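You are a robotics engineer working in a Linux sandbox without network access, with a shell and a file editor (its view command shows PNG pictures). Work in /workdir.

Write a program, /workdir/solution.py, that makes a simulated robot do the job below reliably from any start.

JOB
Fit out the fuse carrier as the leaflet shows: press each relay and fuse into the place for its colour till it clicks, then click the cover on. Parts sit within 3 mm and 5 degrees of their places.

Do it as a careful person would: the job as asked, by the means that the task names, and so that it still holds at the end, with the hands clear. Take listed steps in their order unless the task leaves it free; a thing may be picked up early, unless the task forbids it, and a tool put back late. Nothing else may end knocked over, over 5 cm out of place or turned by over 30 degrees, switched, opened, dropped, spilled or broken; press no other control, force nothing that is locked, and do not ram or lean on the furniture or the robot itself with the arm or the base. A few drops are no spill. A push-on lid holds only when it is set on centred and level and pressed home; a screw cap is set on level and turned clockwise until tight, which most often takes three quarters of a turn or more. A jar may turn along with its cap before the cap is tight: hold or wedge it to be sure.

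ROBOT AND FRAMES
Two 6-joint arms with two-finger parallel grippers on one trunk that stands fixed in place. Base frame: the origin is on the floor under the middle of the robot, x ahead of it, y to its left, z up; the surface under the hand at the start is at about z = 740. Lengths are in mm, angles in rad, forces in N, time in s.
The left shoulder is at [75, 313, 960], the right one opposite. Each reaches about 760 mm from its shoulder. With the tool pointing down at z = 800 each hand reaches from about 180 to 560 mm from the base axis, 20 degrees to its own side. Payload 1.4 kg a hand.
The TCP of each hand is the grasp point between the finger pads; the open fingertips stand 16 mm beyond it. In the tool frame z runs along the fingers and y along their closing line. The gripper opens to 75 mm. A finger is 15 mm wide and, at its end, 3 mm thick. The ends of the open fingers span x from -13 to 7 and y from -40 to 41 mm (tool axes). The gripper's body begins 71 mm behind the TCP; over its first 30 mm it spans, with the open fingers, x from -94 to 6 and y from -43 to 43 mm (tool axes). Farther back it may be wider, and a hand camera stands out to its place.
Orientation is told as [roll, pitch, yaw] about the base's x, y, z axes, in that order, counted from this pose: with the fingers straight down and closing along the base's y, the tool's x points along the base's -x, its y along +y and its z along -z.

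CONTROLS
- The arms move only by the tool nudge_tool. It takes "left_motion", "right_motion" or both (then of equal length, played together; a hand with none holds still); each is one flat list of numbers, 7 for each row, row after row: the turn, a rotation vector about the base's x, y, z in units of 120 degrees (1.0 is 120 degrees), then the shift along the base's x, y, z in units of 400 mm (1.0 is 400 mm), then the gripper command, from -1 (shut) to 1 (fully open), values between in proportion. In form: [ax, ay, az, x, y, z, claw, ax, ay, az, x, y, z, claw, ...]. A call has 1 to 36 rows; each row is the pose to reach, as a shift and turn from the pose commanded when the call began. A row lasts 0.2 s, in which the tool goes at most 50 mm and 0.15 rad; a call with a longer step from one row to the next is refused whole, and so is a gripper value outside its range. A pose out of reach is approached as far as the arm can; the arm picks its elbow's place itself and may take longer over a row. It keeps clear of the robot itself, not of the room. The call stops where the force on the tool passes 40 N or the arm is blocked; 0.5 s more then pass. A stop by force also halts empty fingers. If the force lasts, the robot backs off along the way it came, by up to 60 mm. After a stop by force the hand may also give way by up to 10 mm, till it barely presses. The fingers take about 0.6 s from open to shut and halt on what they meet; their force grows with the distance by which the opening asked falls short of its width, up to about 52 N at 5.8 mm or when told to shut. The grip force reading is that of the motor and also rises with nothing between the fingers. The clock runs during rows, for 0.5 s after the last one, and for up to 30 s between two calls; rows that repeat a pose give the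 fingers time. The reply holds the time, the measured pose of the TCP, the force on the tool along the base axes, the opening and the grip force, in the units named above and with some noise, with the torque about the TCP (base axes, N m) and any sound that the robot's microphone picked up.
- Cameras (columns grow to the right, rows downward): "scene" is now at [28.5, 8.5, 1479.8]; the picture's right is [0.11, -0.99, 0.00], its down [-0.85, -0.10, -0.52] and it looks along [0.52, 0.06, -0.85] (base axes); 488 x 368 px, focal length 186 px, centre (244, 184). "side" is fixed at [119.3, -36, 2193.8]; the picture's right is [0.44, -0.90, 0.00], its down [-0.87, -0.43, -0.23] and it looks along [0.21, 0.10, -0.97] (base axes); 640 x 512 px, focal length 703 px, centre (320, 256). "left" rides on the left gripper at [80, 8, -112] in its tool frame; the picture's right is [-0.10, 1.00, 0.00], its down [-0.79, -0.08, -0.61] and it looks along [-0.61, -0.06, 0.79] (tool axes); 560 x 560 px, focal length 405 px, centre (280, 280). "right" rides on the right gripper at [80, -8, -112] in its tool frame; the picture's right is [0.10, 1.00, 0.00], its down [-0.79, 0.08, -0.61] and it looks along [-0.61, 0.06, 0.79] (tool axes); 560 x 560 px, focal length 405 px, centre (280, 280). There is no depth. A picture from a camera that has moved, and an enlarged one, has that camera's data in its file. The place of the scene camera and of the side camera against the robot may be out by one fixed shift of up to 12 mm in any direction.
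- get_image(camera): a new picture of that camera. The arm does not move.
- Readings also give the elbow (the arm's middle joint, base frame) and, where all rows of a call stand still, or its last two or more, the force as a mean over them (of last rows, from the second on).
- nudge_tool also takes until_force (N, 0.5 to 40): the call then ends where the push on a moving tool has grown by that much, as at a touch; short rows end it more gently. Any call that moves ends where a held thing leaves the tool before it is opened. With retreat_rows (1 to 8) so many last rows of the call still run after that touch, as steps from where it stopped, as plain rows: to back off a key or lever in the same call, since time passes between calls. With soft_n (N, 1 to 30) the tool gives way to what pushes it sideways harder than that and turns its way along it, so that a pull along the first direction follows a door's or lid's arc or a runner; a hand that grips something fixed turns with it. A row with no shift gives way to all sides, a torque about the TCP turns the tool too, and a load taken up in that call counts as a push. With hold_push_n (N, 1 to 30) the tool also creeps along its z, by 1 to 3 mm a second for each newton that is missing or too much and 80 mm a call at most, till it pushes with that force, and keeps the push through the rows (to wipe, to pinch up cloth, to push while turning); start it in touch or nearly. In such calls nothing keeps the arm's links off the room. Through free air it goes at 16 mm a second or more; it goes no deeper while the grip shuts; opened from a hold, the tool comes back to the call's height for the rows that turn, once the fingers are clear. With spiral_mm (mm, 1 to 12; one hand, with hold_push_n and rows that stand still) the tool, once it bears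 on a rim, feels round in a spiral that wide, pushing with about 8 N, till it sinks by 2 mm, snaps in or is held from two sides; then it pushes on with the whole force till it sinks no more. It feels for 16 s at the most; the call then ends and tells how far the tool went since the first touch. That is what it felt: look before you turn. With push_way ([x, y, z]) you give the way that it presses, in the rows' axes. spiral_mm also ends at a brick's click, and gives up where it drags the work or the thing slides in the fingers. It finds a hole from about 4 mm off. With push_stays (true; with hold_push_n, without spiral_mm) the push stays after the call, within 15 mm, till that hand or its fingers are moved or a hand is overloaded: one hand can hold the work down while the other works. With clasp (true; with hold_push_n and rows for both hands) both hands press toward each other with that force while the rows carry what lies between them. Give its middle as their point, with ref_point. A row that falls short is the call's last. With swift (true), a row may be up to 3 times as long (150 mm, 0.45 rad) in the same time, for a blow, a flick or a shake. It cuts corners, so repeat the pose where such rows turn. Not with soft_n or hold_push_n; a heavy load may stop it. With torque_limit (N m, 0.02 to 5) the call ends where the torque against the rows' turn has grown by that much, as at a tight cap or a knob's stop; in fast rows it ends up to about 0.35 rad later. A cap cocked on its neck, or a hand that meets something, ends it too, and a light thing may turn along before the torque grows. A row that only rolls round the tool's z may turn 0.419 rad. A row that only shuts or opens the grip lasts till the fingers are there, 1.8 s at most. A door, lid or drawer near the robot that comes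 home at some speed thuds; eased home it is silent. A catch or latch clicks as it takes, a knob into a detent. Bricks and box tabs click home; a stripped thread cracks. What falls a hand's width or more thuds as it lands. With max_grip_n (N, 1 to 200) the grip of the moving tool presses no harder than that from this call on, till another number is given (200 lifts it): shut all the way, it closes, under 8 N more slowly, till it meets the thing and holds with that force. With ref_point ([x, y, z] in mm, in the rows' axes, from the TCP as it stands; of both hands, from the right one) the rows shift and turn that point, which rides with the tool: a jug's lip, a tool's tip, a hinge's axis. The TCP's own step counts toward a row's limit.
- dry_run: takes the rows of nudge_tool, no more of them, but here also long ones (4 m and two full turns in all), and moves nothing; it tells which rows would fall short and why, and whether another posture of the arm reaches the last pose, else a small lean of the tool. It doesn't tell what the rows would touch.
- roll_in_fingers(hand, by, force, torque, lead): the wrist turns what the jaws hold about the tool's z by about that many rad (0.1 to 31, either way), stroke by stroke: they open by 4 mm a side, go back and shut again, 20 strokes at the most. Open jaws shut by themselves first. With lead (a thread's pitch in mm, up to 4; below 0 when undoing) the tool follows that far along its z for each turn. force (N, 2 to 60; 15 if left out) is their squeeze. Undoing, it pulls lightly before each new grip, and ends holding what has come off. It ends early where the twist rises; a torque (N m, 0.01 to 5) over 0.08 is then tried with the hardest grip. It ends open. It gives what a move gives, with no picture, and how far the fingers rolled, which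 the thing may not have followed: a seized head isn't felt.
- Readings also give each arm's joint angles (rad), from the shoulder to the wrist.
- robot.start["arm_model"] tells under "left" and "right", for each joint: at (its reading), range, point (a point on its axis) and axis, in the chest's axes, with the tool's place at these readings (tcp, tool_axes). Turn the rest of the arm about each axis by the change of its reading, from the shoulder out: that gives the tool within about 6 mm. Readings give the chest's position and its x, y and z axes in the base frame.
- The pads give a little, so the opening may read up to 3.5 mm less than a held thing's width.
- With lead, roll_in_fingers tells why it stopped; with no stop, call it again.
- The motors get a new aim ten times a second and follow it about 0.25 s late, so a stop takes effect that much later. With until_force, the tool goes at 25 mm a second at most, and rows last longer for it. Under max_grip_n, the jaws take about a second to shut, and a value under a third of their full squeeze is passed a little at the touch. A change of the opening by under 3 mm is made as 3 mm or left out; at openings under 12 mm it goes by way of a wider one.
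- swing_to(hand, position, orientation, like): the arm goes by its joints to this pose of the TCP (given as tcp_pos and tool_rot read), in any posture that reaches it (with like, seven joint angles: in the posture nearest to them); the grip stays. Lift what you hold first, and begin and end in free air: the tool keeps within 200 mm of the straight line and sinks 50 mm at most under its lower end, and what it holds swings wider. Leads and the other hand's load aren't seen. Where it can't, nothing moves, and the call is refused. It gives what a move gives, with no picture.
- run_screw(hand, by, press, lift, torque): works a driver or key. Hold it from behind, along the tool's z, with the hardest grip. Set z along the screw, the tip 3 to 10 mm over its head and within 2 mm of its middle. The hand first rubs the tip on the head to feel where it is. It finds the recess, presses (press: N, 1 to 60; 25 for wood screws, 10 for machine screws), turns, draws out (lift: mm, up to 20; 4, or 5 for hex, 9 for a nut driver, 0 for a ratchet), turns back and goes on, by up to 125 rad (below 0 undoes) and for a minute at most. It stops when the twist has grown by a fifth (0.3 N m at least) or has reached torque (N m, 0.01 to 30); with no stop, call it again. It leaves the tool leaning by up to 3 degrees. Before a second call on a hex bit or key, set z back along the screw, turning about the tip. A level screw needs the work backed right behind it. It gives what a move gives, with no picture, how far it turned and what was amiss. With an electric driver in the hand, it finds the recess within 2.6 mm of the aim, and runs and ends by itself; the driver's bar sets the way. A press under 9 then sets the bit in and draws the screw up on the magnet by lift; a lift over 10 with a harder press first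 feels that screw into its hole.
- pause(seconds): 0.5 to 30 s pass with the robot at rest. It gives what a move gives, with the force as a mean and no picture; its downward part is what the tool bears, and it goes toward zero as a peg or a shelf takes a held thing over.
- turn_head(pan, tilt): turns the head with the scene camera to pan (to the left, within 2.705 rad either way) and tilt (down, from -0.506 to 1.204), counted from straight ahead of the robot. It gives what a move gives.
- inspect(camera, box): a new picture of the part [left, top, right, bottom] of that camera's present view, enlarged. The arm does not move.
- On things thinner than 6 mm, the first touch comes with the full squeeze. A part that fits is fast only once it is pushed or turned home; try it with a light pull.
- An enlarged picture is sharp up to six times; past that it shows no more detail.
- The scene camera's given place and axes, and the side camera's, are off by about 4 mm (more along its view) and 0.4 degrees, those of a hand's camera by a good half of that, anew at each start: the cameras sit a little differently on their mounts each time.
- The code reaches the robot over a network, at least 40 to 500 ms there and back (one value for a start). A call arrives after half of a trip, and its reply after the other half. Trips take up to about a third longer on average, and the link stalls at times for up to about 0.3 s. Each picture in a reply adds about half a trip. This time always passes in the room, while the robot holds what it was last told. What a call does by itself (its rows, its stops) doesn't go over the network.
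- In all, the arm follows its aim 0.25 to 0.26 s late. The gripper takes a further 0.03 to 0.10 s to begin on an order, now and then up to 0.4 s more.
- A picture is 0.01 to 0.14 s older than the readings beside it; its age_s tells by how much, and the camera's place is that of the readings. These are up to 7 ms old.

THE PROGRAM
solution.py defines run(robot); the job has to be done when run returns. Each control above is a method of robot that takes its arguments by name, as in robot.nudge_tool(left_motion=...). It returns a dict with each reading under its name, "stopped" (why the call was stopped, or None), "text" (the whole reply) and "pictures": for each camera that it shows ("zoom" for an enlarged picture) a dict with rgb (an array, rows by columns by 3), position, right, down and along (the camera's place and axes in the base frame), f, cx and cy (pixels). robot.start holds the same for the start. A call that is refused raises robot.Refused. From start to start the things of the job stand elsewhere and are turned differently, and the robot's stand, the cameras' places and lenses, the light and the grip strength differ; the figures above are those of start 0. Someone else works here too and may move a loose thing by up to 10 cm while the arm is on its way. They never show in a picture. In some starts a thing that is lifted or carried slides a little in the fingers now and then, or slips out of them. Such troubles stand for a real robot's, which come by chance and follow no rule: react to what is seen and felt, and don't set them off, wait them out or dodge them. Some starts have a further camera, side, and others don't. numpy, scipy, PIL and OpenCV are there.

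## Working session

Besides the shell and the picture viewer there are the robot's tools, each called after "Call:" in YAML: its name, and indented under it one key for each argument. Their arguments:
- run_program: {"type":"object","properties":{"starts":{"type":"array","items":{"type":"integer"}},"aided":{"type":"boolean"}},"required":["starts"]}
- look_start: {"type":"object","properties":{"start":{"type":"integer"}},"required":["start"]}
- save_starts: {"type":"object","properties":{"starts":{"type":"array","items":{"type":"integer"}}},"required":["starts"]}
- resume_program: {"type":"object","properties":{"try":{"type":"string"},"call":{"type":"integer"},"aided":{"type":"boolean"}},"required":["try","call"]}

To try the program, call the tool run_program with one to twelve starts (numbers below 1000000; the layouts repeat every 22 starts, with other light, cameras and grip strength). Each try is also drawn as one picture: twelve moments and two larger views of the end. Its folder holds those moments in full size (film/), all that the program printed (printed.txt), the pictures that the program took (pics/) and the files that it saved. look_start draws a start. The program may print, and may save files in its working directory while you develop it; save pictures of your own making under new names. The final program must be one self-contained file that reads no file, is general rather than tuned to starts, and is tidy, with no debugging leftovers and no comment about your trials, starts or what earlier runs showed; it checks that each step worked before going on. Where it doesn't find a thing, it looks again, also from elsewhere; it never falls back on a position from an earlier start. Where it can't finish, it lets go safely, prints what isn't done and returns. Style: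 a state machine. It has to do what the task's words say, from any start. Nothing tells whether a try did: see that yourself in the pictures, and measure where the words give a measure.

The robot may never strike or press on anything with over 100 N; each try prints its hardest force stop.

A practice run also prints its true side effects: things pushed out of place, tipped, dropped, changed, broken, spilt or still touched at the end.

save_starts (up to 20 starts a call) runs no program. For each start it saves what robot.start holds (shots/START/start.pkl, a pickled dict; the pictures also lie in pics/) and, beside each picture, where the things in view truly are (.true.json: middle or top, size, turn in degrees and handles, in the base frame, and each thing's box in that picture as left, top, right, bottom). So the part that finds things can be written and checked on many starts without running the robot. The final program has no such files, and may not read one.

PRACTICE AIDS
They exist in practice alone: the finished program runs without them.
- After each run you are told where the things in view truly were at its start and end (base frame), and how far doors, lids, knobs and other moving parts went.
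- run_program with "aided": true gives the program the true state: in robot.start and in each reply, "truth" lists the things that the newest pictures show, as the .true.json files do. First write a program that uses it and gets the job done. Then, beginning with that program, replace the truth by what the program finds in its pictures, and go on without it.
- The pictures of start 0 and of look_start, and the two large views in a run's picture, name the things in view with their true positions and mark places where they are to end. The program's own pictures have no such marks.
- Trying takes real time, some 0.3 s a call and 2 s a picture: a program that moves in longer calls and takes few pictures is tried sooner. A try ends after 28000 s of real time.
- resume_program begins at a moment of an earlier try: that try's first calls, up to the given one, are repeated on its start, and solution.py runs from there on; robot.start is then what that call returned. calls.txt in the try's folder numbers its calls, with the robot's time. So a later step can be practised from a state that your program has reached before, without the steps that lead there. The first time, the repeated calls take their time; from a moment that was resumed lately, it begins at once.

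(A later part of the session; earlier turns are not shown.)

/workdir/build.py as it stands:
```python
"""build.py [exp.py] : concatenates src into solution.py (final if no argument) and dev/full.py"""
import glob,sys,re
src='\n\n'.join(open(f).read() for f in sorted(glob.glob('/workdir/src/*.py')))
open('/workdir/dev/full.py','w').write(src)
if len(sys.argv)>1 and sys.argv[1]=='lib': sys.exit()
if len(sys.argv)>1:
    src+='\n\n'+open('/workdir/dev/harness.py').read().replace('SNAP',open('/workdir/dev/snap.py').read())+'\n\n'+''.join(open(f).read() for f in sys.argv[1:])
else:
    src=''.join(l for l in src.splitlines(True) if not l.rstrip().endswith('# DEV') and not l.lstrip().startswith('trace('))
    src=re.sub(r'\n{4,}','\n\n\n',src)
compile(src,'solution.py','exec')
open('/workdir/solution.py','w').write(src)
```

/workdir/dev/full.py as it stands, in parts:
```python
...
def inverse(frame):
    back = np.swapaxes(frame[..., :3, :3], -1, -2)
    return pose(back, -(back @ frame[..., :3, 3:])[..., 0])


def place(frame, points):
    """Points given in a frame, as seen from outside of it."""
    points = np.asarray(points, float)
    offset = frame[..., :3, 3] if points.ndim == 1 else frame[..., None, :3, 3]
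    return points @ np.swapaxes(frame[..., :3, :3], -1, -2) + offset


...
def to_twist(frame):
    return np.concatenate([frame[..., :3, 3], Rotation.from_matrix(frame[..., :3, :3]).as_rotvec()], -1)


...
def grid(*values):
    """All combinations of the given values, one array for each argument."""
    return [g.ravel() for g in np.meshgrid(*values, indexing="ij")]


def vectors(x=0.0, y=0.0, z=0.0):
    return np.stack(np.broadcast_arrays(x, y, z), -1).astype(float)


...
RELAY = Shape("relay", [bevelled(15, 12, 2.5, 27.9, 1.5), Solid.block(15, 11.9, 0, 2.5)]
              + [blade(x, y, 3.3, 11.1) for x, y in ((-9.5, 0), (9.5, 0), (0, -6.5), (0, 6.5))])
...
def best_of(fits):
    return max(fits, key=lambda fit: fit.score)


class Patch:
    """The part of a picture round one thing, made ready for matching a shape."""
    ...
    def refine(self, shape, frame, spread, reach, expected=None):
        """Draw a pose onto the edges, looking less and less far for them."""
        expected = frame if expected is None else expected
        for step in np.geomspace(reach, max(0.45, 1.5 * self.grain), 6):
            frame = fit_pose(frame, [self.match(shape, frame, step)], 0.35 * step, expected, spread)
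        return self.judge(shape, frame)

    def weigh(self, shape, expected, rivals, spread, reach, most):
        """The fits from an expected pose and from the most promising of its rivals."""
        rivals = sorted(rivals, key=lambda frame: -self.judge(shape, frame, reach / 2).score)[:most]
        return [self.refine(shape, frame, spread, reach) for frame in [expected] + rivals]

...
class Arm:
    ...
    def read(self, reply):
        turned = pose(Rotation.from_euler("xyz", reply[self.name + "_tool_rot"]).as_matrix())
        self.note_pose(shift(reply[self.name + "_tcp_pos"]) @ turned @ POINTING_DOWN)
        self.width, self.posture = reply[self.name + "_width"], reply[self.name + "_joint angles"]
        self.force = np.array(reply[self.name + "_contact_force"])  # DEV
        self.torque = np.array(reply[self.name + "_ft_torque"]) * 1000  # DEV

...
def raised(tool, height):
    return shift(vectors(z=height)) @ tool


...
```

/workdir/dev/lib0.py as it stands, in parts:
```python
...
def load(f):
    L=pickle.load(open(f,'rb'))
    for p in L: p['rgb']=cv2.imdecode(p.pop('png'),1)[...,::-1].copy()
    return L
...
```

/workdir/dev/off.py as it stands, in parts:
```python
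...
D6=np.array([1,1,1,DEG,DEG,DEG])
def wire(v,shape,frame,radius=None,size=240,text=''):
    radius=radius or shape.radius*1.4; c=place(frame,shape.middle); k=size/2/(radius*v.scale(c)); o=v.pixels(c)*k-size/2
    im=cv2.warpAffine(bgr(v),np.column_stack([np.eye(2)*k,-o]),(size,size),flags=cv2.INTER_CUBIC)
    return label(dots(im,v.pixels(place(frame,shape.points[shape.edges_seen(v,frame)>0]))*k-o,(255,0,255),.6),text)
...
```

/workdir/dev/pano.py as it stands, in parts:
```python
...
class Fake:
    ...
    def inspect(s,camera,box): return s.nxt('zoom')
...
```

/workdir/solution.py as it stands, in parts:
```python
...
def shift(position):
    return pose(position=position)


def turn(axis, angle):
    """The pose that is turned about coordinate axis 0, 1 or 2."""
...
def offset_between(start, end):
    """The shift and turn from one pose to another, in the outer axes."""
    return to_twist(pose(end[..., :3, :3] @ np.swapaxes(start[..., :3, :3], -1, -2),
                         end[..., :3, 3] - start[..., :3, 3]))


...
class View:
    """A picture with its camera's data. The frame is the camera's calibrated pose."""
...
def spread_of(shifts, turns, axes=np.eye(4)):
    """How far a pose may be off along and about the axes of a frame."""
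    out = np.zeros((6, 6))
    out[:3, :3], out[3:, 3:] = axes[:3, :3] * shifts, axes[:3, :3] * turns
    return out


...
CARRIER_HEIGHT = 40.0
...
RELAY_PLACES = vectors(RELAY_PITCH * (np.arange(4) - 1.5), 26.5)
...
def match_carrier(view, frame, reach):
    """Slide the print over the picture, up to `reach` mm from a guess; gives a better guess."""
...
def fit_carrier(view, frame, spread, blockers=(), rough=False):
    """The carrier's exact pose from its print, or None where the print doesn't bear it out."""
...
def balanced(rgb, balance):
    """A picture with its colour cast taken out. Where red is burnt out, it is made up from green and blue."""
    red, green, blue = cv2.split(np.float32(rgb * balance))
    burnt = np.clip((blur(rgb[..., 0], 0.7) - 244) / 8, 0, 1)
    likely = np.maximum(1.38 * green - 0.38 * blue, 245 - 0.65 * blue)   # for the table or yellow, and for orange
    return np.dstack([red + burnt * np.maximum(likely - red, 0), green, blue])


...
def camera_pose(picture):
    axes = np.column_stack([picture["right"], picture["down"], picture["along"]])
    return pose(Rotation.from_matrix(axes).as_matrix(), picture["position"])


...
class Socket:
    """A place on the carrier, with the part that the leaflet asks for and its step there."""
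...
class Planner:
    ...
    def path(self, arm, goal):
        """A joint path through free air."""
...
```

```bash
cd /workdir; sed -n 2261,2294p solution.py; grep -n "    def push" -A28 solution.py | head -50; grep -n "trace(" src/l_job.py | cut -c1-260
```

```text
    def check_hold(self, arm):
        """See that the hand still holds its part, and measure how a relay or fuse sits in the fingers."""
        self.check_grip(arm)
        shape = arm.part.shape
        if shape is COVER:   # the hand's camera sees too little of it
            return
        view = self.look_at(arm.name, shape, arm.tool @ arm.hold, 8)
        tool, blockers = arm.tool, self.blockers(arm.name)
        blockers += [s for s in self.scene.seated() if s.hides(place(tool @ arm.hold, shape.corners), view.eye).any()]
        patch = Patch(view, place(tool @ arm.hold, shape.middle), shape.radius + 8, arm.part.colour, blockers, 220)

        def best_fit(angles, depth, tilt):
            x, z, angle = grid((-3, 0, 3), (-3, 0, 3, 6), np.radians(angles))
            rivals = tool @ shift(vectors(x, 0, z + 8)) @ turn(1, angle) @ shift(-8 * EZ) @ arm.hold
            spread = spread_of((3, 0.5, depth), (0.008, tilt, 0.008), tool @ TOWARD_FINGERTIPS)
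            return best_of(patch.weigh(shape, tool @ arm.hold, rivals, spread, 2.0, 2 + len(angles)))

        fit = best_fit([0], 0.5, 0.001)
        if fit.support < 0.7:   # a turn between the pads is hard to see, so it takes clear evidence
            turned = best_fit([-20, -10, 0, 10, 20], 3, 0.05)
            fit = turned if turned.support > 0.45 and turned.score > fit.score + 0.15 * abs(fit.score) + 3 else fit
        if fit.support < 0.3:
            raise Setback("the held part isn't made out")
        arm.hold = inverse(tool) @ fit.frame

    def close_on(self, arm, thing, frame):
        """Shut the fingers on a thing at this pose, which centres and squares it between them."""
        hold = inverse(arm.tool) @ frame
        self.rig.set_opening(arm, 0.0)
        face = hold[:3, np.abs(hold[1, :3]).argmax()]
        middle = place(hold, thing.shape.middle)
        square = from_twist(np.r_[0, 0, 0, np.cross(face * np.sign(face[1]), EY)])
        arm.part, arm.hold = thing, shift(middle * (1, 0, 1)) @ square @ shift(-middle) @ hold
        self.check_grip(arm)
1146:    def push(self, arm, tool, point, force):
1147-        """From a touch, push straight down through a point toward a pose of the tool, and ease off again."""
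1148-        rising = np.linspace(0, 1, min(int(force / 1.5) + 2, 16))
1149-        shares = np.r_[rising[1:], 1, 1, rising[:0:-4], 0]
1150-        sinking = np.maximum(0.75 - 0.25 * np.arange(len(shares)), 0)
1151-        path = arm.joints_for(raised(tool, sinking * max((arm.tool - tool)[2, 3], 0)))
1152-        return self.follow(arm, path, np.outer(shares, arm.strain(arm.joints, point, force)))
1153-
1154-    def anchor(self, arm):
1155-        """In free air, tell the arm its aim outright, so that shifts count from a known pose again."""
1156-        tool = forward(arm.drawn_stand, arm.aim)
1157-        turned = Rotation.from_matrix((tool @ inverse(POINTING_DOWN))[:3, :3])
1158-        with contextlib.suppress(Setback):
1159-            self.call("swing_to", hand=arm.name, position=tool[:3, 3].tolist(),
1160-                      orientation=turned.as_euler("xyz").tolist(), like=list(arm.posture))
1161-
1162-    def set_opening(self, arm, opening, **options):
1163-        arm.opening = opening
1164-        return self.send(arm, [arm.aim], **options)
1165-
1166-
1167-# ------------------------------------------------------------- calibration
1168-
1169-class Calibration:
1170-    """Fits both arms' errors and the carrier's pose to all sightings of the carrier."""
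1171-
1172-    SIGHTING_SPREAD = np.array([0.6, 0.6, 0.6, 0.003, 0.003, 0.003])
1173-    CARRIER_SPREAD = np.array([6.0, 6.0, 1.0, 0.01])
1174-
--
2307:    def push_home(self, arm, tool, point):
2308-        """Push straight down, harder each time, till the part clicks."""
2309-        clicks = self.rig.clicks
2310-        for force in PUSHES:
2311-            stopped = self.rig.push(arm, tool, point, force)
2312-            if self.rig.clicks > clicks or stopped or (arm.tool - tool)[2, 3] > 7:
2313-                break
2314-        self.socket.clicked |= self.rig.clicks > clicks
2315-
2316-    # The states
2317-
2318-    def find_carrier(self):
2319-        rig = self.rig
2320-        self.park(*rig.arms)
2321-        self.turn_head()
2322-        rig.balance_on_table([rig.picture("scene")], TABLE_HEIGHT, [])
2323-        for guess in carrier_guesses(rig.look("scene", corners((250, 800), (-480, 480), TABLE_HEIGHT)), TABLE_HEIGHT):
2324-            view = rig.look("scene", place(guess, corners((-175, 175), (-105, 105), 0)))
2325-            for half_turn in HALF_TURNS:
2326-                seen = fit_carrier(view, match_carrier(view, guess @ half_turn, 40), spread_of(20, 0.02), rough=True)
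54:            trace("STATE", self.state.name, self.socket and self.socket.name)
61:                trace("SETBACK", setback)
191:        trace("  head sees cover", fit.support, fit.shown, offset_between(frame, fit.frame) / [1, 1, 1, DEG, DEG, DEG], to_twist(inverse(self.scene.carrier) @ fit.frame))
212:        trace("  sits", socket.name, socket.clicked, fit.support, fit.fill, fit.shown, offset_between(seat, fit.frame) / [1, 1, 1, DEG, DEG, DEG])
244:        trace("  hold", arm.name, arm.width, fit.support, fit.fill, fit.shown, offset_between(arm.hold, inverse(tool) @ fit.frame) / [1, 1, 1, DEG, DEG, DEG])
265:            trace("  settle", miss)
276:            trace("  push", force, self.rig.clicks - clicks, offset_between(tool, arm.tool) / [1, 1, 1, DEG, DEG, DEG], arm.force)
330:                trace("tips", place(arm.drawn_mount, tips), place(arm.mount, tips))
335:        trace("calibrated", calibration.carrier[:3, 3], [(a.errors[0] / DEG, a.errors[3, :3]) for a in rig.arms])
423:            trace("  reach", arm.name, thing.colour, thing.middle, reach.opening, Grips(thing.shape, reach.grip[None]).angle / DEG)
435:            trace("  seen", fit.support, fit.fill, fit.shown, change / [1, 1, 1, DEG, DEG, DEG], place(self.seen, thing.shape.corners)[:, 2].min() - scene.table)
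466:        trace("  at grasp", offset_between(tool, arm.tool) / [1, 1, 1, DEG, DEG, DEG], arm.force, short)
474:            trace("  lifted", pull, (arm.tool - tool)[:3, 3], arm.force)
490:        trace("  held", held.axis, held.angle / DEG, held.bite, place(held.tools[0], FINGERTIP), cost)
523:            trace("  taker sees", fit.support, fit.fill, fit.shown, offset_between(frame, fit.frame) / [1, 1, 1, DEG, DEG, DEG])
553:        trace("  laid", offset_between(frame, arm.tool @ arm.hold) / [1, 1, 1, DEG, DEG, DEG], frame[:3, 3])
585:            trace("  landed", entry - miss[2], miss, arm.force)
593:                trace("  borne", entry - miss[2], miss, arm.force)
608:            trace("  no click", depth)
```

```bash
cd /workdir; python build.py lib; cmp solution.py /tmp/final_066.py; cat > /tmp/chk/k3.py <<'E'
import sys,json; sys.path.insert(0,'/workdir/dev')
from off import *
def pv(run,n):
    f=glob.glob(f'/workdir/runs/{run}/pics/{n:03d}_*.png')[0]; j=json.load(open(f[:-3]+'json'))
    rgb=cv2.imread(f)[...,::-1].copy()
    return View('x',balanced(rgb,np.ones(3)),j['f'],np.array([j['cx'],j['cy']])-.5,camera_pose(j))
run='068_start188'
C0=shift(np.array([500,-90,740+CARRIER_HEIGHT]))@turn(2,np.radians(-95))
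print(RELAY_PLACES, CARRIER_HEIGHT)
import inspect; print([l for l in inspect.getsource(full).split('\n') if 'Socket(' in l or 'RELAY_PLACES' in l])
ims=[]
for nc,nz in ((354,353),(357,358),(361,361)):
    v=pv(run,nc)
    C=fit_carrier(v,match_carrier(v,C0,40),spread_of(20,0.06),rough=True)
    C=fit_carrier(v,C,spread_of(4,0.03))
    print(nc,offset_between(C0,C)/D6)
    pickle.dump(C,open(f'/tmp/chk/C{nc}.pkl','wb'))
E
python /tmp/chk/k3.py; ls -d runs/*/states | tail -5
```

```text
[[-84.   26.5   0. ]
 [-28.   26.5   0. ]
 [ 28.   26.5   0. ]
 [ 84.   26.5   0. ]] 40.0
['RELAY_PLACES = vectors(RELAY_PITCH * (np.arange(4) - 1.5), 26.5)', '    marks = [(RELAY_PLACES, outline(15.8, 12.8) + letter_k), (FUSE_PLACES, outline(5.33, 15.35) + letter_f)]', '    for spot in np.vstack([RELAY_PLACES, FUSE_PLACES]):', '    return colours if fit.support > 0.5 and "black" not in colours[len(RELAY_PLACES):] else None', '                scene.sockets = [Socket(f"K{k + 1}", RELAY, colours[k], shift(spot), 0)', '                                 for k, spot in enumerate(RELAY_PLACES)]', '                scene.sockets += [Socket(f"F{k + 1}", FUSE, colours[len(RELAY_PLACES) + k], shift(spot), 1 + k // 4)', '                scene.sockets.append(Socket("cover", COVER, "dark", shift(COVER_SEAT * EZ), 3))']
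354 [ 0.58  7.68 -3.35 -0.67 -1.83  2.85]
357 [ 1.01  6.43 -2.15 -0.51 -1.87  2.73]
361 [ 1.44 -5.73  8.65 -0.16 -0.37 -0.2 ]
runs/061_start19/states
runs/061_start5/states
runs/065_start170/states
runs/065_start171/states
runs/065_start176/states
```

View /workdir/runs/068_start188/pics/353_zoom.png

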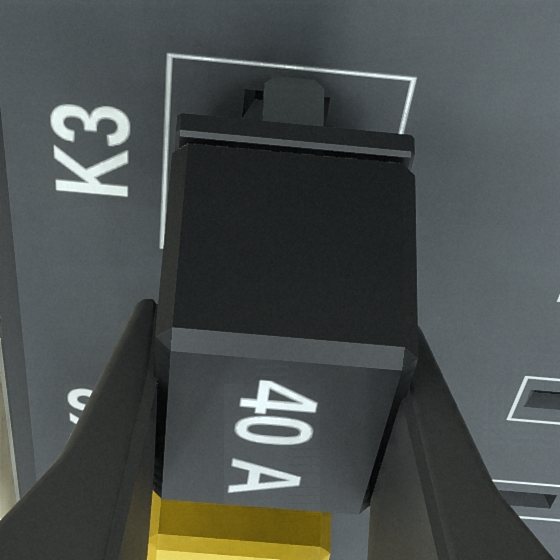

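```bash
cd /workdir; cat > /tmp/chk/k3b.py <<'E'
exec(open('/tmp/chk/k3.py').read().split("run='068")[0])
run='068_start188'; ims=[]
for nc,nz,hand in ((354,353,1),(357,358,1),(361,361,0)):
    C=pickle.load(open(f'/tmp/chk/C{nc}.pkl','rb')); v=pv(run,nz); seat=C@shift(RELAY_PLACES[2])
    patch=Patch(v,place(seat,RELAY.middle),RELAY.radius+14,'black',[],250)
    spread = spread_of((0.5, 0.5, 3), 0.04) if hand else spread_of((0.05, 0.05, 3), 0.03)
    fit=best_of(patch.refine(RELAY,raised(seat,h),spread,2.0) for h in (0,3,6,9))
    print(nz,'as is',fit.support,fit.fill,fit.score,to_twist(inverse(seat)@fit.frame)/D6); ims.append(wire(v,RELAY,fit.frame,size=400,text=nz))
    x,y,z=grid(np.arange(-12,13,3),np.arange(-12,13,3),(0,6,12))
    f2=best_of(patch.weigh(RELAY,seat,seat@shift(vectors(x,y,z)),spread_of((3,3,1),0.04),2.0,8))
    print(nz,'wide',f2.support,f2.fill,f2.score,to_twist(inverse(seat)@f2.frame)/D6); ims.append(wire(v,RELAY,f2.frame,size=400,text=nz))
cv2.imwrite('v/k3_fit.png',np.vstack([np.hstack(ims[0::2]),np.hstack(ims[1::2])]))
E
python /tmp/chk/k3b.py; grep -h "sits [KF].* False" runs/0[4-6]*/log.txt | wc -l; for f in runs/0[3-6]*/log.txt; do grep -A14 "no click" $f | grep "no click\|sits\|STATE\|SETBACK" | sed "s|^|$(echo $f | cut -d/ -f2) |"; done | cut -c1-150 | grep -v cover | head -120
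```

```text
353 as is 0.5745137613514991 0.8893451914981677 67.88819060824825 [-0.06 -0.41  5.75  1.34 -2.68  0.63]
353 wide 0.6931447361023146 0.8825610504196824 83.92658584449376 [ 5.39 -0.43 11.4   0.59  0.32 -0.73]
358 as is 0.32826787409379565 0.9276996307926122 49.31830557518657 [-0.02 -0.01  0.27 -1.1   0.49 -1.64]
358 wide 0.6698226871380991 0.8982915700893873 90.24606642741703 [ 8.03 -8.84 11.64  1.08  0.77 -2.96]
361 as is 0.5333212475880018 0.8276386165405875 62.19604810620206 [-0.02  0.   -0.12 -0.17 -1.13 -1.36]
361 wide 0.724802772870732 0.8728943848583074 90.05951470358337 [ 8.6  -0.32  0.04  0.35 -0.66 -4.65]
18
034_start23 c1056 v16 957s   no click 5.38
034_start23 c1058 v16 959s STATE CHECK F4 t=1751
034_start23 c1060 v18 960s   sits F4 False 0.43 0.79 1.00 [-0.1 0.57 5.44 -2. -0.35 0.16]
034_start23 c1063 v19 963s   sits F4 False 0.46 0.71 1.00 [ 0. -0. 4.75 -2.81 -0.29 0.66]
034_start23 c1063 v19 963s STATE PRESS_AGAIN F4 t=1759
043_start110 c1080 v240 1381s   no click 1.14
043_start110 c1080 v240 1381s SETBACK the part has caught beside its place
053_start18 c472 v103 661s   no click 2.28
065_start176 c220 v51 601s   no click 10.31
065_start176 c222 v51 603s STATE CHECK K1 t=407
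065_start176 c224 v53 605s   sits K1 False 0.82 0.93 1.00 [ 0.09 0.03 -0.05 -0.14 -0.09 0.05]
065_start176 c227 v54 608s   sits K1 False 0.72 1.00 1.00 [ 0. -0.01 -0.15 -0.07 -0.74 -0.22]
065_start176 c227 v54 608s STATE PRESS_AGAIN K1 t=413
```

View /workdir/v/k3_fit.png

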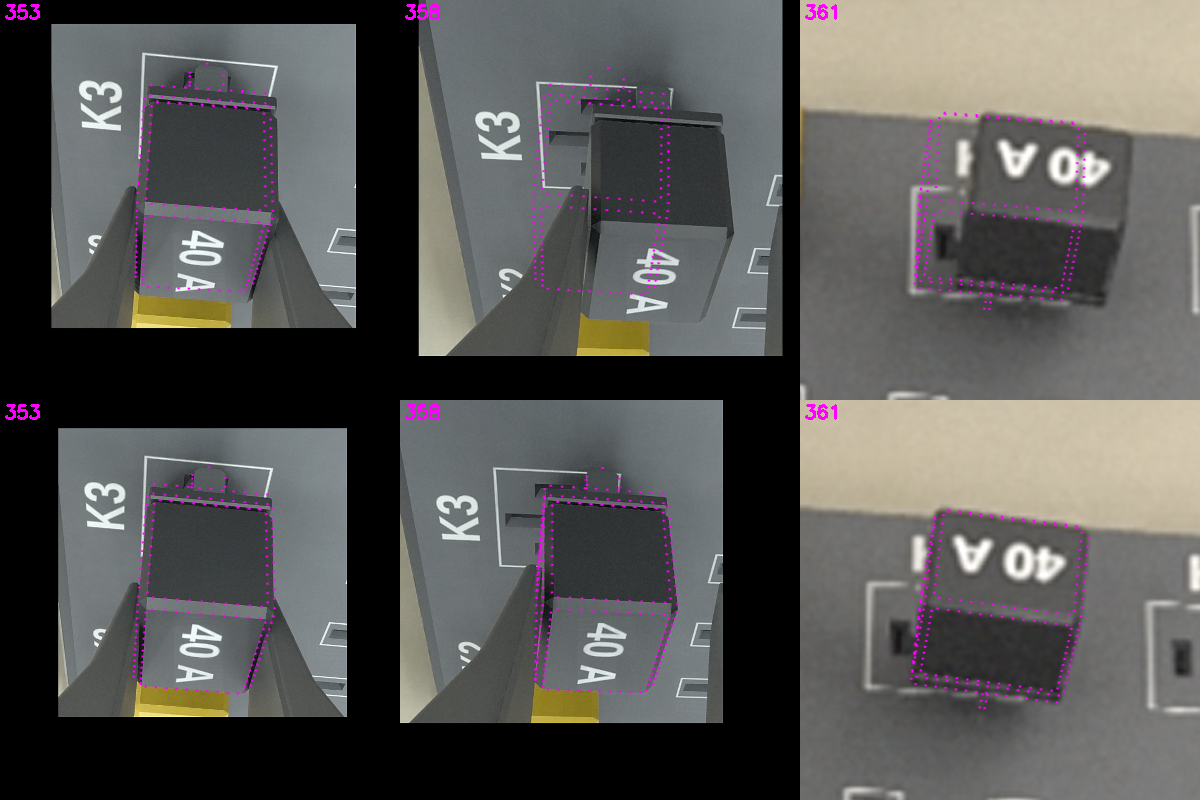

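```bash
cd /workdir; grep -L "^Done" runs/0[4-6]*/printed.txt | while read f; do echo "$f: $(head -c 420 $f | tr '\n' ' ')"; done | cut -c1-480; echo; grep -l "part isn't in its place" runs/04[7-9]*/printed.txt runs/059*/printed.txt runs/062*/printed.txt runs/06[6-8]*/printed.txt | while read f; do echo "$f: $(tail -n +2 $f | sed 's/stopped in row [0-9]* //g; s/; the commanded pose is now the measured one//g' | cut -c22-330)"; done
```

```text
runs/044_start120/printed.txt: Not done: cover. Last trouble: no free spot in reach. 
runs/049_start151/printed.txt: Not done: K3, F1, F2, F3, F4, F5, F6, F7, F8, cover. Setbacks on the way: K1: stopped in row 17 (left hand): the held thing left the tool; the commanded pose is now the measured one; K1: the part isn't in its place; K1: the part has slid in the fingers; K3: no black relay is to be seen; K3: the part isn't in its place; K3: the thing is out of reach. 
runs/050_start148/printed.txt: t: 1613.9 left_tcp_pos: [132.8, 488.0, 1022.1] left_tool_rot: [0.005, -0.239, 1.197] left_contact_force: [0.9, 0.8, 0.7] left_ft_torque: [0.0, -0.03, -0.03] left_width: 16.9 left_gripper_force: 0.0 left_joint angles: [-1.196, -0.304, 0.0, 1.899, 1.307, 1.578, 0.0] left_elbow: [39.1, 244.9, 1212.2] right_tcp_pos: [663.1, 50.7, 797.2] right_tool_rot: [-1.072, -0.499, 2.278] right_contact_force: [17.5, 21.6, -9.5] right
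runs/051_start148/printed.txt: ['t: 1610.1', 'right_tcp_pos: [663.5, 51.9, 793.1]', 'right_tool_rot: [-1.033, -0.522, 2.253]', 'right_contact_force: [12.0, 15.5, -5.4]', 'right_ft_torque: [-0.38, 0.07, -0.97]', 'right_width: 0.0', 'right_gripper_force: 41.5', 'right_joint angles: [0.482, 1.255, 0.0, 1.04, -0.211, 1.136, -1.213]', 'right_elbow: [300.0, -175.2, 1042.2]', "right joints allow a turn about the tool's z of: [3.316, -0.698]"] 
runs/052_start148/printed.txt: ['t: 1606.3', 'right_tcp_pos: [667.8, 65.8, 778.8]', 'right_tool_rot: [-0.911, -0.541, 2.142]', 'right_contact_force: [-2.2, -2.5, -0.6]', 'right_ft_torque: [0.03, -0.03, -0.01]', 'right_width: 0.0', 'right_gripper_force: 41.5', 'right_joint angles: [0.51, 1.374, 0.0, 0.768, 0.03, 1.199, -1.164]', 'right_elbow: [303.0, -164.2, 1012.2]', "right joints allow a turn about the tool's z of: [0.524, -0.873]"] 
runs/053_start18/printed.txt: before K1 [531.0, 73.0, 789.0] y91.0 t0 K4 [534.0, -95.0, 789.0] y91.0 t0 F3 [479.0, 30.0, 785.0] y91.0 t0 F6 [481.0, -54.0, 785.0] y91.0 t0 knocked (pop False) ['K4'] K1 [531.0, 73.0, 789.0] y91.0 t0 K4 [533.0, -95.0, 789.0] y91.0 t3 F3 [479.0, 30.0, 785.0] y91.0 t0 F6 [481.0, -54.0, 785.0] y91.0 t0 after K1 [531.0, 73.0, 789.0] y91.0 t0 K4 [534.0, -95.0, 788.0] y91.0 t0 F3 [479.0, 30.0, 785.0] y91.0 t0 F6 [481.0, -
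runs/055_start120/printed.txt: 
runs/057_start120/printed.txt: Not done: cover. Setbacks on the way: cover: stopped in row 5 (left hand): the held thing left the tool; the commanded pose is now the measured one; cover: the part isn't in its place; cover: dropped on purpose; K1: the part has moved since it was seated; K2: the part has moved since it was seated; K3: the part has moved since it was seated; K4: the part has moved since it was seated; F1: the part has moved since it 
runs/059_start164/printed.txt: Not done: K3, cover. Setbacks on the way: K3: stopped in row 9 (right hand): the held thing left the tool; the commanded pose is now the measured one; K3: the part isn't in its place; K3: no black relay is to be seen. 
runs/063_start170/printed.txt: t: 644.8 left_tcp_pos: [551.3, -75.2, 844.0] left_tool_rot: [-0.14, -0.99, 0.087] left_contact_force: [-1.1, 1.4, 1.3] left_ft_torque: [-0.01, -0.01, 0.02] left_width: 29.4 left_gripper_force: 54.0 left_joint angles: [0.766, 0.937, 0.0, 1.271, 0.061, 2.133, 0.511] left_elbow: [228.0, 138.9, 1115.9] left joints allow a turn about the tool's z of: [2.618, -1.571] chest position: [0.0, 0.1, 960.0] chest axes: [[1.0, 0.0
runs/064_start170/printed.txt: t: 643.8 left_tcp_pos: [548.9, -71.7, 832.1] left_tool_rot: [-0.098, -0.967, 0.052] left_contact_force: [0.3, 0.4, 1.0] left_ft_torque: [0.01, 0.02, 0.0] left_width: 29.4 left_gripper_force: 54.0 left_joint angles: [0.764, 0.956, 0.0, 1.267, 0.079, 2.129, 0.51] left_elbow: [230.0, 136.9, 1111.9] left joints allow a turn about the tool's z of: [2.618, -1.571] chest position: [0.0, 0.1, 960.0] chest axes: [[1.0, 0.0, 0

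runs/048_start134/printed.txt: K1: (left hand): the held thing left the tool; K1: the part isn't in its place.
runs/049_start149/printed.txt: K1: the part isn't in its place; F3: the thing isn't where it was.
runs/049_start151/printed.txt: K1: (left hand): the held thing left the tool; K1: the part isn't in its place; K1: the part has slid in the fingers; K3: no black relay is to be seen; K3: the part isn't in its place; K3: the thing is out of reach.
runs/059_start155/printed.txt: K4: no blue relay is to be seen; K4: the part isn't in its place.
runs/059_start162/printed.txt: K4: the part doesn't go in; K4: the part isn't in its place; F3: no clear path; F5: the part isn't in its place; F8: the fingers don't get down round the thing.
runs/059_start164/printed.txt: K3: (right hand): the held thing left the tool; K3: the part isn't in its place; K3: no black relay is to be seen.
runs/059_start165/printed.txt: K2: (left hand): the held thing left the tool; K2: the part isn't in its place; F1: the thing isn't where it was.
runs/062_start166/printed.txt: K4: the part has slid in the fingers; K4: (right hand): the held thing left the tool; K4: the part isn't in its place; F6: the fingers don't get down round the thing.
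runs/062_start176/printed.txt: F5: the thing is out of reach; K4: the thing's pose stays unclear; K4: the thing is hidden from here; K4: the part isn't in its place; K1: the part isn't in its place.
runs/066_start11/printed.txt: K2: (left hand): the held thing left the tool; K2: the part isn't in its place.
runs/067_start183/printed.txt: cover: the part has caught beside its place; cover: the part isn't in its place.
runs/067_start184/printed.txt: K4: the thing isn't where it was; cover: (right hand): the held thing left the tool; cover: the part isn't in its place.
runs/068_start188/printed.txt: K3: the part isn't in its place.
runs/068_start191/printed.txt: F5: the part doesn't go in; F5: the part isn't in its place.
runs/068_start194/printed.txt: K2: the thing isn't where it was; K2: (right hand): the held thing left the tool; K2: the part isn't in its place.
runs/068_start195/printed.txt: K2: the part has slid in the fingers; F4: the part doesn't go in; F4: the part isn't in its place.
```

```bash
cd /workdir; sed -n 355,500p src/l_job.py | grep -v "trace("; grep -n "def weigh" -A16 solution.py
```

```text
        self.align_head()
        self.survey()
        raise Setback("the leaflet can't be read")

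    def choose(self):
        """Take the next place in the leaflet's order, and the thing for it that is easiest to get.

        A part that lies on the carrier or close behind it is fetched first, as seated ones would hem it in.
        One that has been knocked in its place is pressed again before the cover goes on.
        """
        scene = self.scene
        if self.rig.popped:
            self.rig.popped = False
            for socket in scene.sockets[-1:] if scene.sockets[-1].filled else scene.sockets:
                socket.home, socket.doubted, socket.presses = False, socket.filled, 0
        undone = sorted((s for s in scene.sockets if not s.home), key=lambda s: (s.step, self.effort[s] // PATIENCE))
        if not undone:
            return State.FINISH
        self.survey()
        knocked = [socket for socket in scene.knocked() if socket.presses < 2]
        for socket in sorted((s for s in undone if s.shape is not COVER), key=lambda s: s.shape is RELAY):
            for thing in scene.all_of(socket.shape, socket.colour):
                if scene.by_carrier(thing.middle) and not socket.filled and self.effort[socket] < PATIENCE:
                    self.socket, self.thing = socket, thing
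                    return State.APPROACH
        self.socket = socket = undone[0]
        if socket.filled:
            return State.CHECK
        things = scene.all_of(socket.shape, socket.colour)
        if not things:
            return State.SEARCH
        if socket.shape is COVER and knocked:
            self.socket = socket = knocked[0]
            self.note("the part has moved since it was seated")
            socket.home, socket.doubted = False, True
            return State.CHECK
        steps = self.planner.steps_to_go(socket)
        self.thing = min(things, key=lambda t: min(self.planner.pick(t, steps)[1], 9) + t.setbacks - 4 * t.support)
        return State.APPROACH

    def search(self):
        """Look with the hands' cameras where the head can't see."""
        scene, socket = self.scene, self.socket
        spots = list(place(scene.carrier, [(-90, 85, -35), (90, 85, -35), (0, 0, 0), (-170, 0, -35), (170, 0, -35)]))
        spots += [thing.middle + 40 * EX for thing in scene.things if thing.shape in RACKS + [COVER]]
        spots += list(corners((220, 420, 620), (-550, -200, 200, 550), scene.table))
        for spot in np.roll(spots, -socket.looks, 0):
            socket.looks += 1
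            if arm := self.look_over(spot, (240, 380), 1.0):
                scene.rediscover(self.rig.look(arm.name), socket.colour, self.blockers(arm.name))
                if things := scene.all_of(socket.shape, socket.colour):
                    self.thing = things[0]
                    return State.APPROACH
        raise Setback(f"no {socket.colour} {socket.shape.name} is to be seen")

    def approach(self):
        """Bring a hand up to the thing and look at it from there, till plan and sight agree."""
        thing, scene, planner = self.thing, self.scene, self.planner
        steps = planner.steps_to_go(self.socket)
        for leeway in (7, 11, 15, 19):
            reach = planner.pick(thing, steps)[0]
            if reach is None or thing.setbacks >= 3:
                reach = planner.drag(thing, steps, 6) or planner.drag(thing, steps, 0) or reach
            if reach is None:
                scene.forget(thing)
                raise Setback("the thing is out of reach")
            self.reach = reach
            arm, tool = reach.arm, thing.frame @ reach.grip
            self.park(self.rig.other(arm))
            arm.opening = reach.opening
            self.travel(arm, planner.lookout(arm, tool, thing))
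            view = self.look_at(arm.name, thing.shape, thing.frame, 22)
            fit = scene.examine(view, thing, self.blockers(arm.name))
            if fit is None:
                scene.forget(thing)
                scene.discover(self.rig.look(arm.name), self.blockers(arm.name))
                raise Setback("the thing isn't where it was")
            self.seen = min(fit.frame @ HALF_TURNS, key=lambda frame: length(offset_between(thing.frame, frame)[3:]))
            change = offset_between(tool, self.seen @ reach.grip)
            thing.frame = scene.settled(thing.shape, self.seen, view)
            near = length(change[:3]) < leeway and length(change[3:]) < (5 + leeway / 2) * DEG
            if near and joint_room(arm.joints_for(self.seen @ reach.grip)) > -0.06:
                return State.GRASP if reach.opening else State.DRAG
        raise Setback("the thing's pose stays unclear")

    def drag(self):
        arm, thing = self.reach.arm, self.thing
        start = self.seen @ self.reach.grip
        move = (self.reach.frame - thing.frame)[:3, 3] * (1, 1, 0)
        self.planner.drags.append((thing.middle, unit(move)))
        self.settle(arm, backed(start, 12), 1.5, start[:3, 2])
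        self.glide(arm, raised(start, -1))
        for _ in range(int(length(move) / 45 + 0.8)):   # in short strokes, so that a snag can't wind the soft arm up
            rest = move - (arm.tool - start)[:3, 3] * (1, 1, 0)
            aim = move - unit(rest) * max(length(rest) - 55, 0)
            self.glide(arm, raised(shift(aim) @ start, -1), pace=5.0, force=self.reach.force)
        thing.frame = shift((arm.tool - start)[:3, 3] * (1, 1, 0)) @ thing.frame
        self.glide(arm, raised(backed(arm.tool, 15), 20))
        thing.setbacks = 0
        return State.CHOOSE

    def grasp(self):
        arm, thing = self.reach.arm, self.thing
        tool = self.seen @ self.reach.grip
        lead = self.settle(arm, short_of(tool, thing.shape, 12 if thing.shape is FUSE else 20), 1.2, tool[:3, 2])
        for beyond in (0, 1, 1):
            self.glide(arm, backed(shift(lead) @ tool, -beyond))
            if (short := (tool - arm.tool)[:3, 3] @ tool[:3, 2]) < 1.2:
                break
        if short > (3.5 if thing.shape is FUSE else 6):
            raise Setback("the fingers don't get down round the thing")
        self.close_on(arm, thing, self.seen)
        self.scene.things.remove(thing)
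        tool = arm.tool
        for pull in (0.0, 15.0):
            self.glide(arm, raised(backed(tool, 5), 30), force=-pull)
            if (arm.tool - tool)[2, 3] > 12:
                return State.DECIDE
        self.glide(arm, tool)
        self.let_go(arm)
        self.scene.things.append(thing)
        raise Setback("the thing doesn't come up")

    def decide(self):
        """With a thing in the hand: seat it, pass it to the other hand, or lay it down for a better grip."""
        arm, planner, socket = self.holder, self.planner, self.socket
        self.check_hold(arm)
        if not self.scene.due(socket):
            return State.PUT_DOWN
        held, grips = Grips.of(arm), GRIPS[socket.shape]
        (cost,), (seat,) = planner.seatings(arm, held, socket)
        if np.isfinite(cost) and held.bite[0] > LEAST_BITE:
            self.reach = Reach(arm, held.tools[0], 0.0, seat)
            return State.SET_IN
        if held.from_side[0] and socket.shape is not COVER:
            own, wanted = (planner.seatings(a, grips, socket)[0] for a in (arm, self.rig.other(arm)))
            if np.isinf(np.minimum(own, wanted)[grips.axis != held.axis[0]]).all():
                wanted = np.where(abs(grips.angle + 0.15) < 0.3, 1 - grips.bite, np.inf)   # to stand it on the table
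            self.reach = planner.handover(arm, wanted)
            if self.reach:
                return State.HAND_OVER
743:    def weigh(self, shape, expected, rivals, spread, reach, most):
744-        """The fits from an expected pose and from the most promising of its rivals."""
745-        rivals = sorted(rivals, key=lambda frame: -self.judge(shape, frame, reach / 2).score)[:most]
746-        return [self.refine(shape, frame, spread, reach) for frame in [expected] + rivals]
747-
748-    def slide(self, shape, frames, level):
749-        """Slide each pose over the picture, on its level or at its distance; gives the best places, best first."""
750-        view = self.view
751-        slopes = [cv2.Sobel(self.layers, -1, dx, 1 - dx) / 4 for dx in (1, 0)]
752-        edges = ((slopes[0] + 1j * slopes[1]) ** 2).sum(-1)
753-        edges *= view.free / (abs(edges) + 6)
754-        image = np.dstack([self.votes / (2 * shape.spacing * self.scale) ** 2,
755-                           edges.real, edges.imag]).astype(np.float32)
756-        found, reach = [], int((40 + 0.3 * length(shape.high - shape.low)) * self.scale)
757-        for frame in frames:
758-            worth = shape.edges_seen(view, frame)
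759-            seen = worth > 0
```

```bash
cd /workdir; ls -d runs/*/views | wc -l; for d in runs/*/states; do echo "$d $(ls $d | grep -c _CHECK) $(ls ${d%states}views 2>/dev/null | wc -l)"; done | awk '$2>0 && $3>0' | tail -40; grep -n "^class Fit" -A22 solution.py; grep -n "def best_of" -A4 solution.py; grep -n "def vetted" -A24 solution.py; grep -n "def examine" -A30 solution.py; grep -n "def settled" -A16 solution.py; cat dev/rep.py
```

```text
108
runs/034_start23/states 10 182
runs/035_start22/states 18 283
runs/035_start29/states 17 265
runs/035_start30/states 19 314
runs/035_start32/states 19 278
runs/035_start34/states 21 292
runs/035_start35/states 21 315
runs/037_start104/states 13 235
runs/043_start110/states 19 363
runs/043_start208/states 15 214
runs/043_start235/states 13 224
runs/043_start242/states 38 318
runs/043_start248/states 13 239
runs/043_start287/states 13 217
runs/045_start10/states 13 197
runs/045_start120/states 15 221
runs/045_start32/states 13 204
runs/046_start110/states 1 40
runs/046_start120/states 1 37
runs/046_start13/states 1 37
runs/046_start19/states 1 36
runs/046_start208/states 1 40
runs/046_start24/states 2 81
runs/046_start25/states 1 36
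runs/046_start35/states 1 37
runs/053_start10/states 5 95
runs/053_start12/states 5 96
runs/053_start18/states 16 275
runs/053_start21/states 8 105
runs/057_start120/states 28 309
runs/058_start120/states 5 18
runs/060_start162/states 13 213
runs/060_start164/states 16 252
runs/061_start12/states 6 114
runs/061_start164/states 6 105
runs/061_start19/states 6 102
runs/061_start5/states 6 115
runs/065_start170/states 13 216
runs/065_start171/states 13 221
runs/065_start176/states 19 293
656:class Fit:
657-    """A pose found in a picture."""
658-    frame: np.ndarray
659-    score: float     # for ranking rival poses in the same picture
660-    support: float   # the share of the edges that were found
661-    fill: float      # the share of the body that has its colour
662-    shown: float     # the share of the edges that aren't hidden
663-
664-
665-def best_of(fits):
666-    return max(fits, key=lambda fit: fit.score)
667-
668-
669-class Patch:
670-    """The part of a picture round one thing, made ready for matching a shape."""
671-
672-    def __init__(self, view, point, radius, colour, blockers, pixels=170):
673-        self.source = view, point, radius, colour
674-        self.view = view = view.around(point, radius, pixels / radius)
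675-        self.scale = view.scale(point)
676-        self.grain = 1 / min(self.scale, self.source[0].scale(point))   # the finest detail, in mm
677-        self.blockers = [solid for solid in blockers if view.outline([solid]).any()]
678-        known = view.outline(self.blockers) > 0
665:def best_of(fits):
666-    return max(fits, key=lambda fit: fit.score)
667-
668-
669-class Patch:
1433:    def vetted(self, view, shape, colour, fit, blockers, but):
1434-        """A part on the carrier hides the print. That alone tells a black one from the carrier."""
1435-        behind = hidden_by([shape.body.at(fit.frame)], place(self.carrier, PRINT_POINTS), view.eye, -2)
1436-        if shape not in RESTS or not behind.any():
1437-            return fit
1438-        shown, due = self.print_shown(view, blockers, but)
1439-        if (due & behind).sum() < (5 if colour == "black" else 12):
1440-            return fit
1441-        hides = 1 - shown[due & behind].mean()
1442-        if colour == "black":
1443-            fit = replace(fit, score=fit.score + 20 * hides, fill=1.0)
1444-        return replace(fit, score=fit.score - 60 * (hides < 0.5), fill=min(hides, fit.fill))
1445-
1446-    def maskers(self, colour, level, but):
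1447-        """The bodies that may hide a thing on this level or, if it has no bright colour, be taken for it."""
1448-        return [solid for solid in self.solids(but) if colour not in HUES or solid.corners[:, 2].max() > level + 3]
1449-
1450-    def identify(self, view, pixel, shapes, colour, blockers, but=None):
1451-        """Which of these shapes fits best at a pixel, and its fit."""
1452-        fits, clues = {}, self.print_clues(view, blockers, but) if colour == "black" else []
1453-        for shape in shapes:
1454-            levels, leaning = {self.table}, False
1455-            spot = view.on_level(pixel, self.table + shape.middle[2])
1456-            if shape in RESTS:
1457-                levels = {top.corners[:, 2].max() for top in self.tops()} | levels
1540:    def examine(self, view, thing, blockers):
1541-        """The fit of a known thing in a close view, however it lies there now; None if it has gone."""
1542-        view = self.without_seated(view, thing.colour)
1543-        fit = self.refit(view, thing, blockers)
1544-        shown = fit.shown
1545-        if fit.support < 0.7 or shown < 0.7:
1546-            _, other = self.identify(view, view.pixels(thing.middle), [thing.shape], thing.colour, blockers, thing)
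1547-            fit = other if other.score > fit.score + 3 and (other.fill > 0.5 or other.score > 20) else fit
1548-        if fit.support > 0.4 and fit.support + fit.fill > 0.75 and fit.shown > 0.2:
1549-            return fit
1550-        if shown < 0.35:
1551-            raise Setback("the thing is hidden from here")
1552-        return None
1553-
1554-    def discover(self, view, blockers):
1555-        """Find the things in a view that aren't known yet."""
1556-        smooth = blur(view.rgb, 1)
1557-        for shape, colour, gain, least, most in TELLTALES:
1558-            if not self.all_of(shape):
1559-                for pixel in self.unexplained(view, gain * smooth, colour, least, most, blockers)[:8]:
1560-                    if self.adopt(view, pixel, [shape], colour, blockers):
1561-                        break
1562-        for colour in BRIGHT_COLOURS:
1563-            rest = self.without_seated(view, colour)
1564-            shapes = [shape for shape in RESTS if self.wants(shape, colour)] or list(RESTS)
1565-            for pixel in self.unexplained(rest, smooth, colour, 60, 3500, blockers):
1566-                self.adopt(rest, pixel, shapes, colour, blockers)
1567-        for pixel in self.unexplained(view, smooth, "dark", 150, 3500, blockers) + self.print_gap(view, blockers):
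1568-            self.adopt(view, pixel, [RELAY], "black", blockers)
1569-
1570-    def print_gap(self, view, blockers):
1400:    def settled(self, shape, frame, view):
1401-        """A seen pose made level if it nearly is, and put onto what bears it; from afar, along the line of sight."""
1402-        middle = place(frame, shape.middle)
1403-        up = frame[:3, :3] @ np.round(frame[2, :3])
1404-        if up[2] > np.cos(4 * DEG) * length(up):
1405-            frame = shift(middle) @ from_twist(np.r_[0, 0, 0, np.cross(up, EZ)]) @ shift(-middle) @ frame
1406-        levels = [self.table, self.level_under(middle) if shape in RESTS else self.table]
1407-        rise = min((level - place(frame, shape.corners)[:, 2].min() for level in levels), key=abs)
1408-        way = view.eye - middle if view.camera == "scene" else EZ
1409-        return shift(way * np.clip(rise, -5, 5) / way[2]) @ frame
1410-
1411-    def without_seated(self, view, colour):
1412-        """A view with the seated parts of a colour blanked out, so that they aren't taken for loose ones."""
1413-        bodies = self.seated(colour)
1414-        if colour not in HUES or not bodies:
1415-            return view
1416-        coloured = (likeness(blur(view.rgb, 1), colour) > 0.3) * view.outline([body.grown(12) for body in bodies])
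import glob
def rep(a,b,n=1):
    hits=[(f,open(f).read()) for f in glob.glob('/workdir/src/*.py')]; hits=[(f,s) for f,s in hits if a in s]
    c=sum(s.count(a) for f,s in hits)
    assert c==n or (n==0 and c>0),(c,a)
    for f,s in hits: open(f,'w').write(s.replace(a,b))
def redef(name,new):
    """replace a whole def/class (by its header text) with new text"""
    hits=[]
    for f in glob.glob('/workdir/src/*.py'):
        L=open(f).read().split('\n')
        hits+=[(f,L,i) for i,l in enumerate(L) if l.lstrip().startswith(name)]
    assert len(hits)==1,(name,len(hits))
    f,L,i=hits[0]; ind=len(L[i])-len(L[i].lstrip()); j=i+1
    while j<len(L) and (not L[j].strip() or len(L[j])-len(L[j].lstrip())>ind): j+=1
    while not L[j-1].strip(): j-=1
    if not new.strip():
        while not L[i-1].strip(): i-=1
    open(f,'w').write('\n'.join(L[:i]+(new.strip('\n').split('\n') if new.strip() else [])+L[j:]))
```

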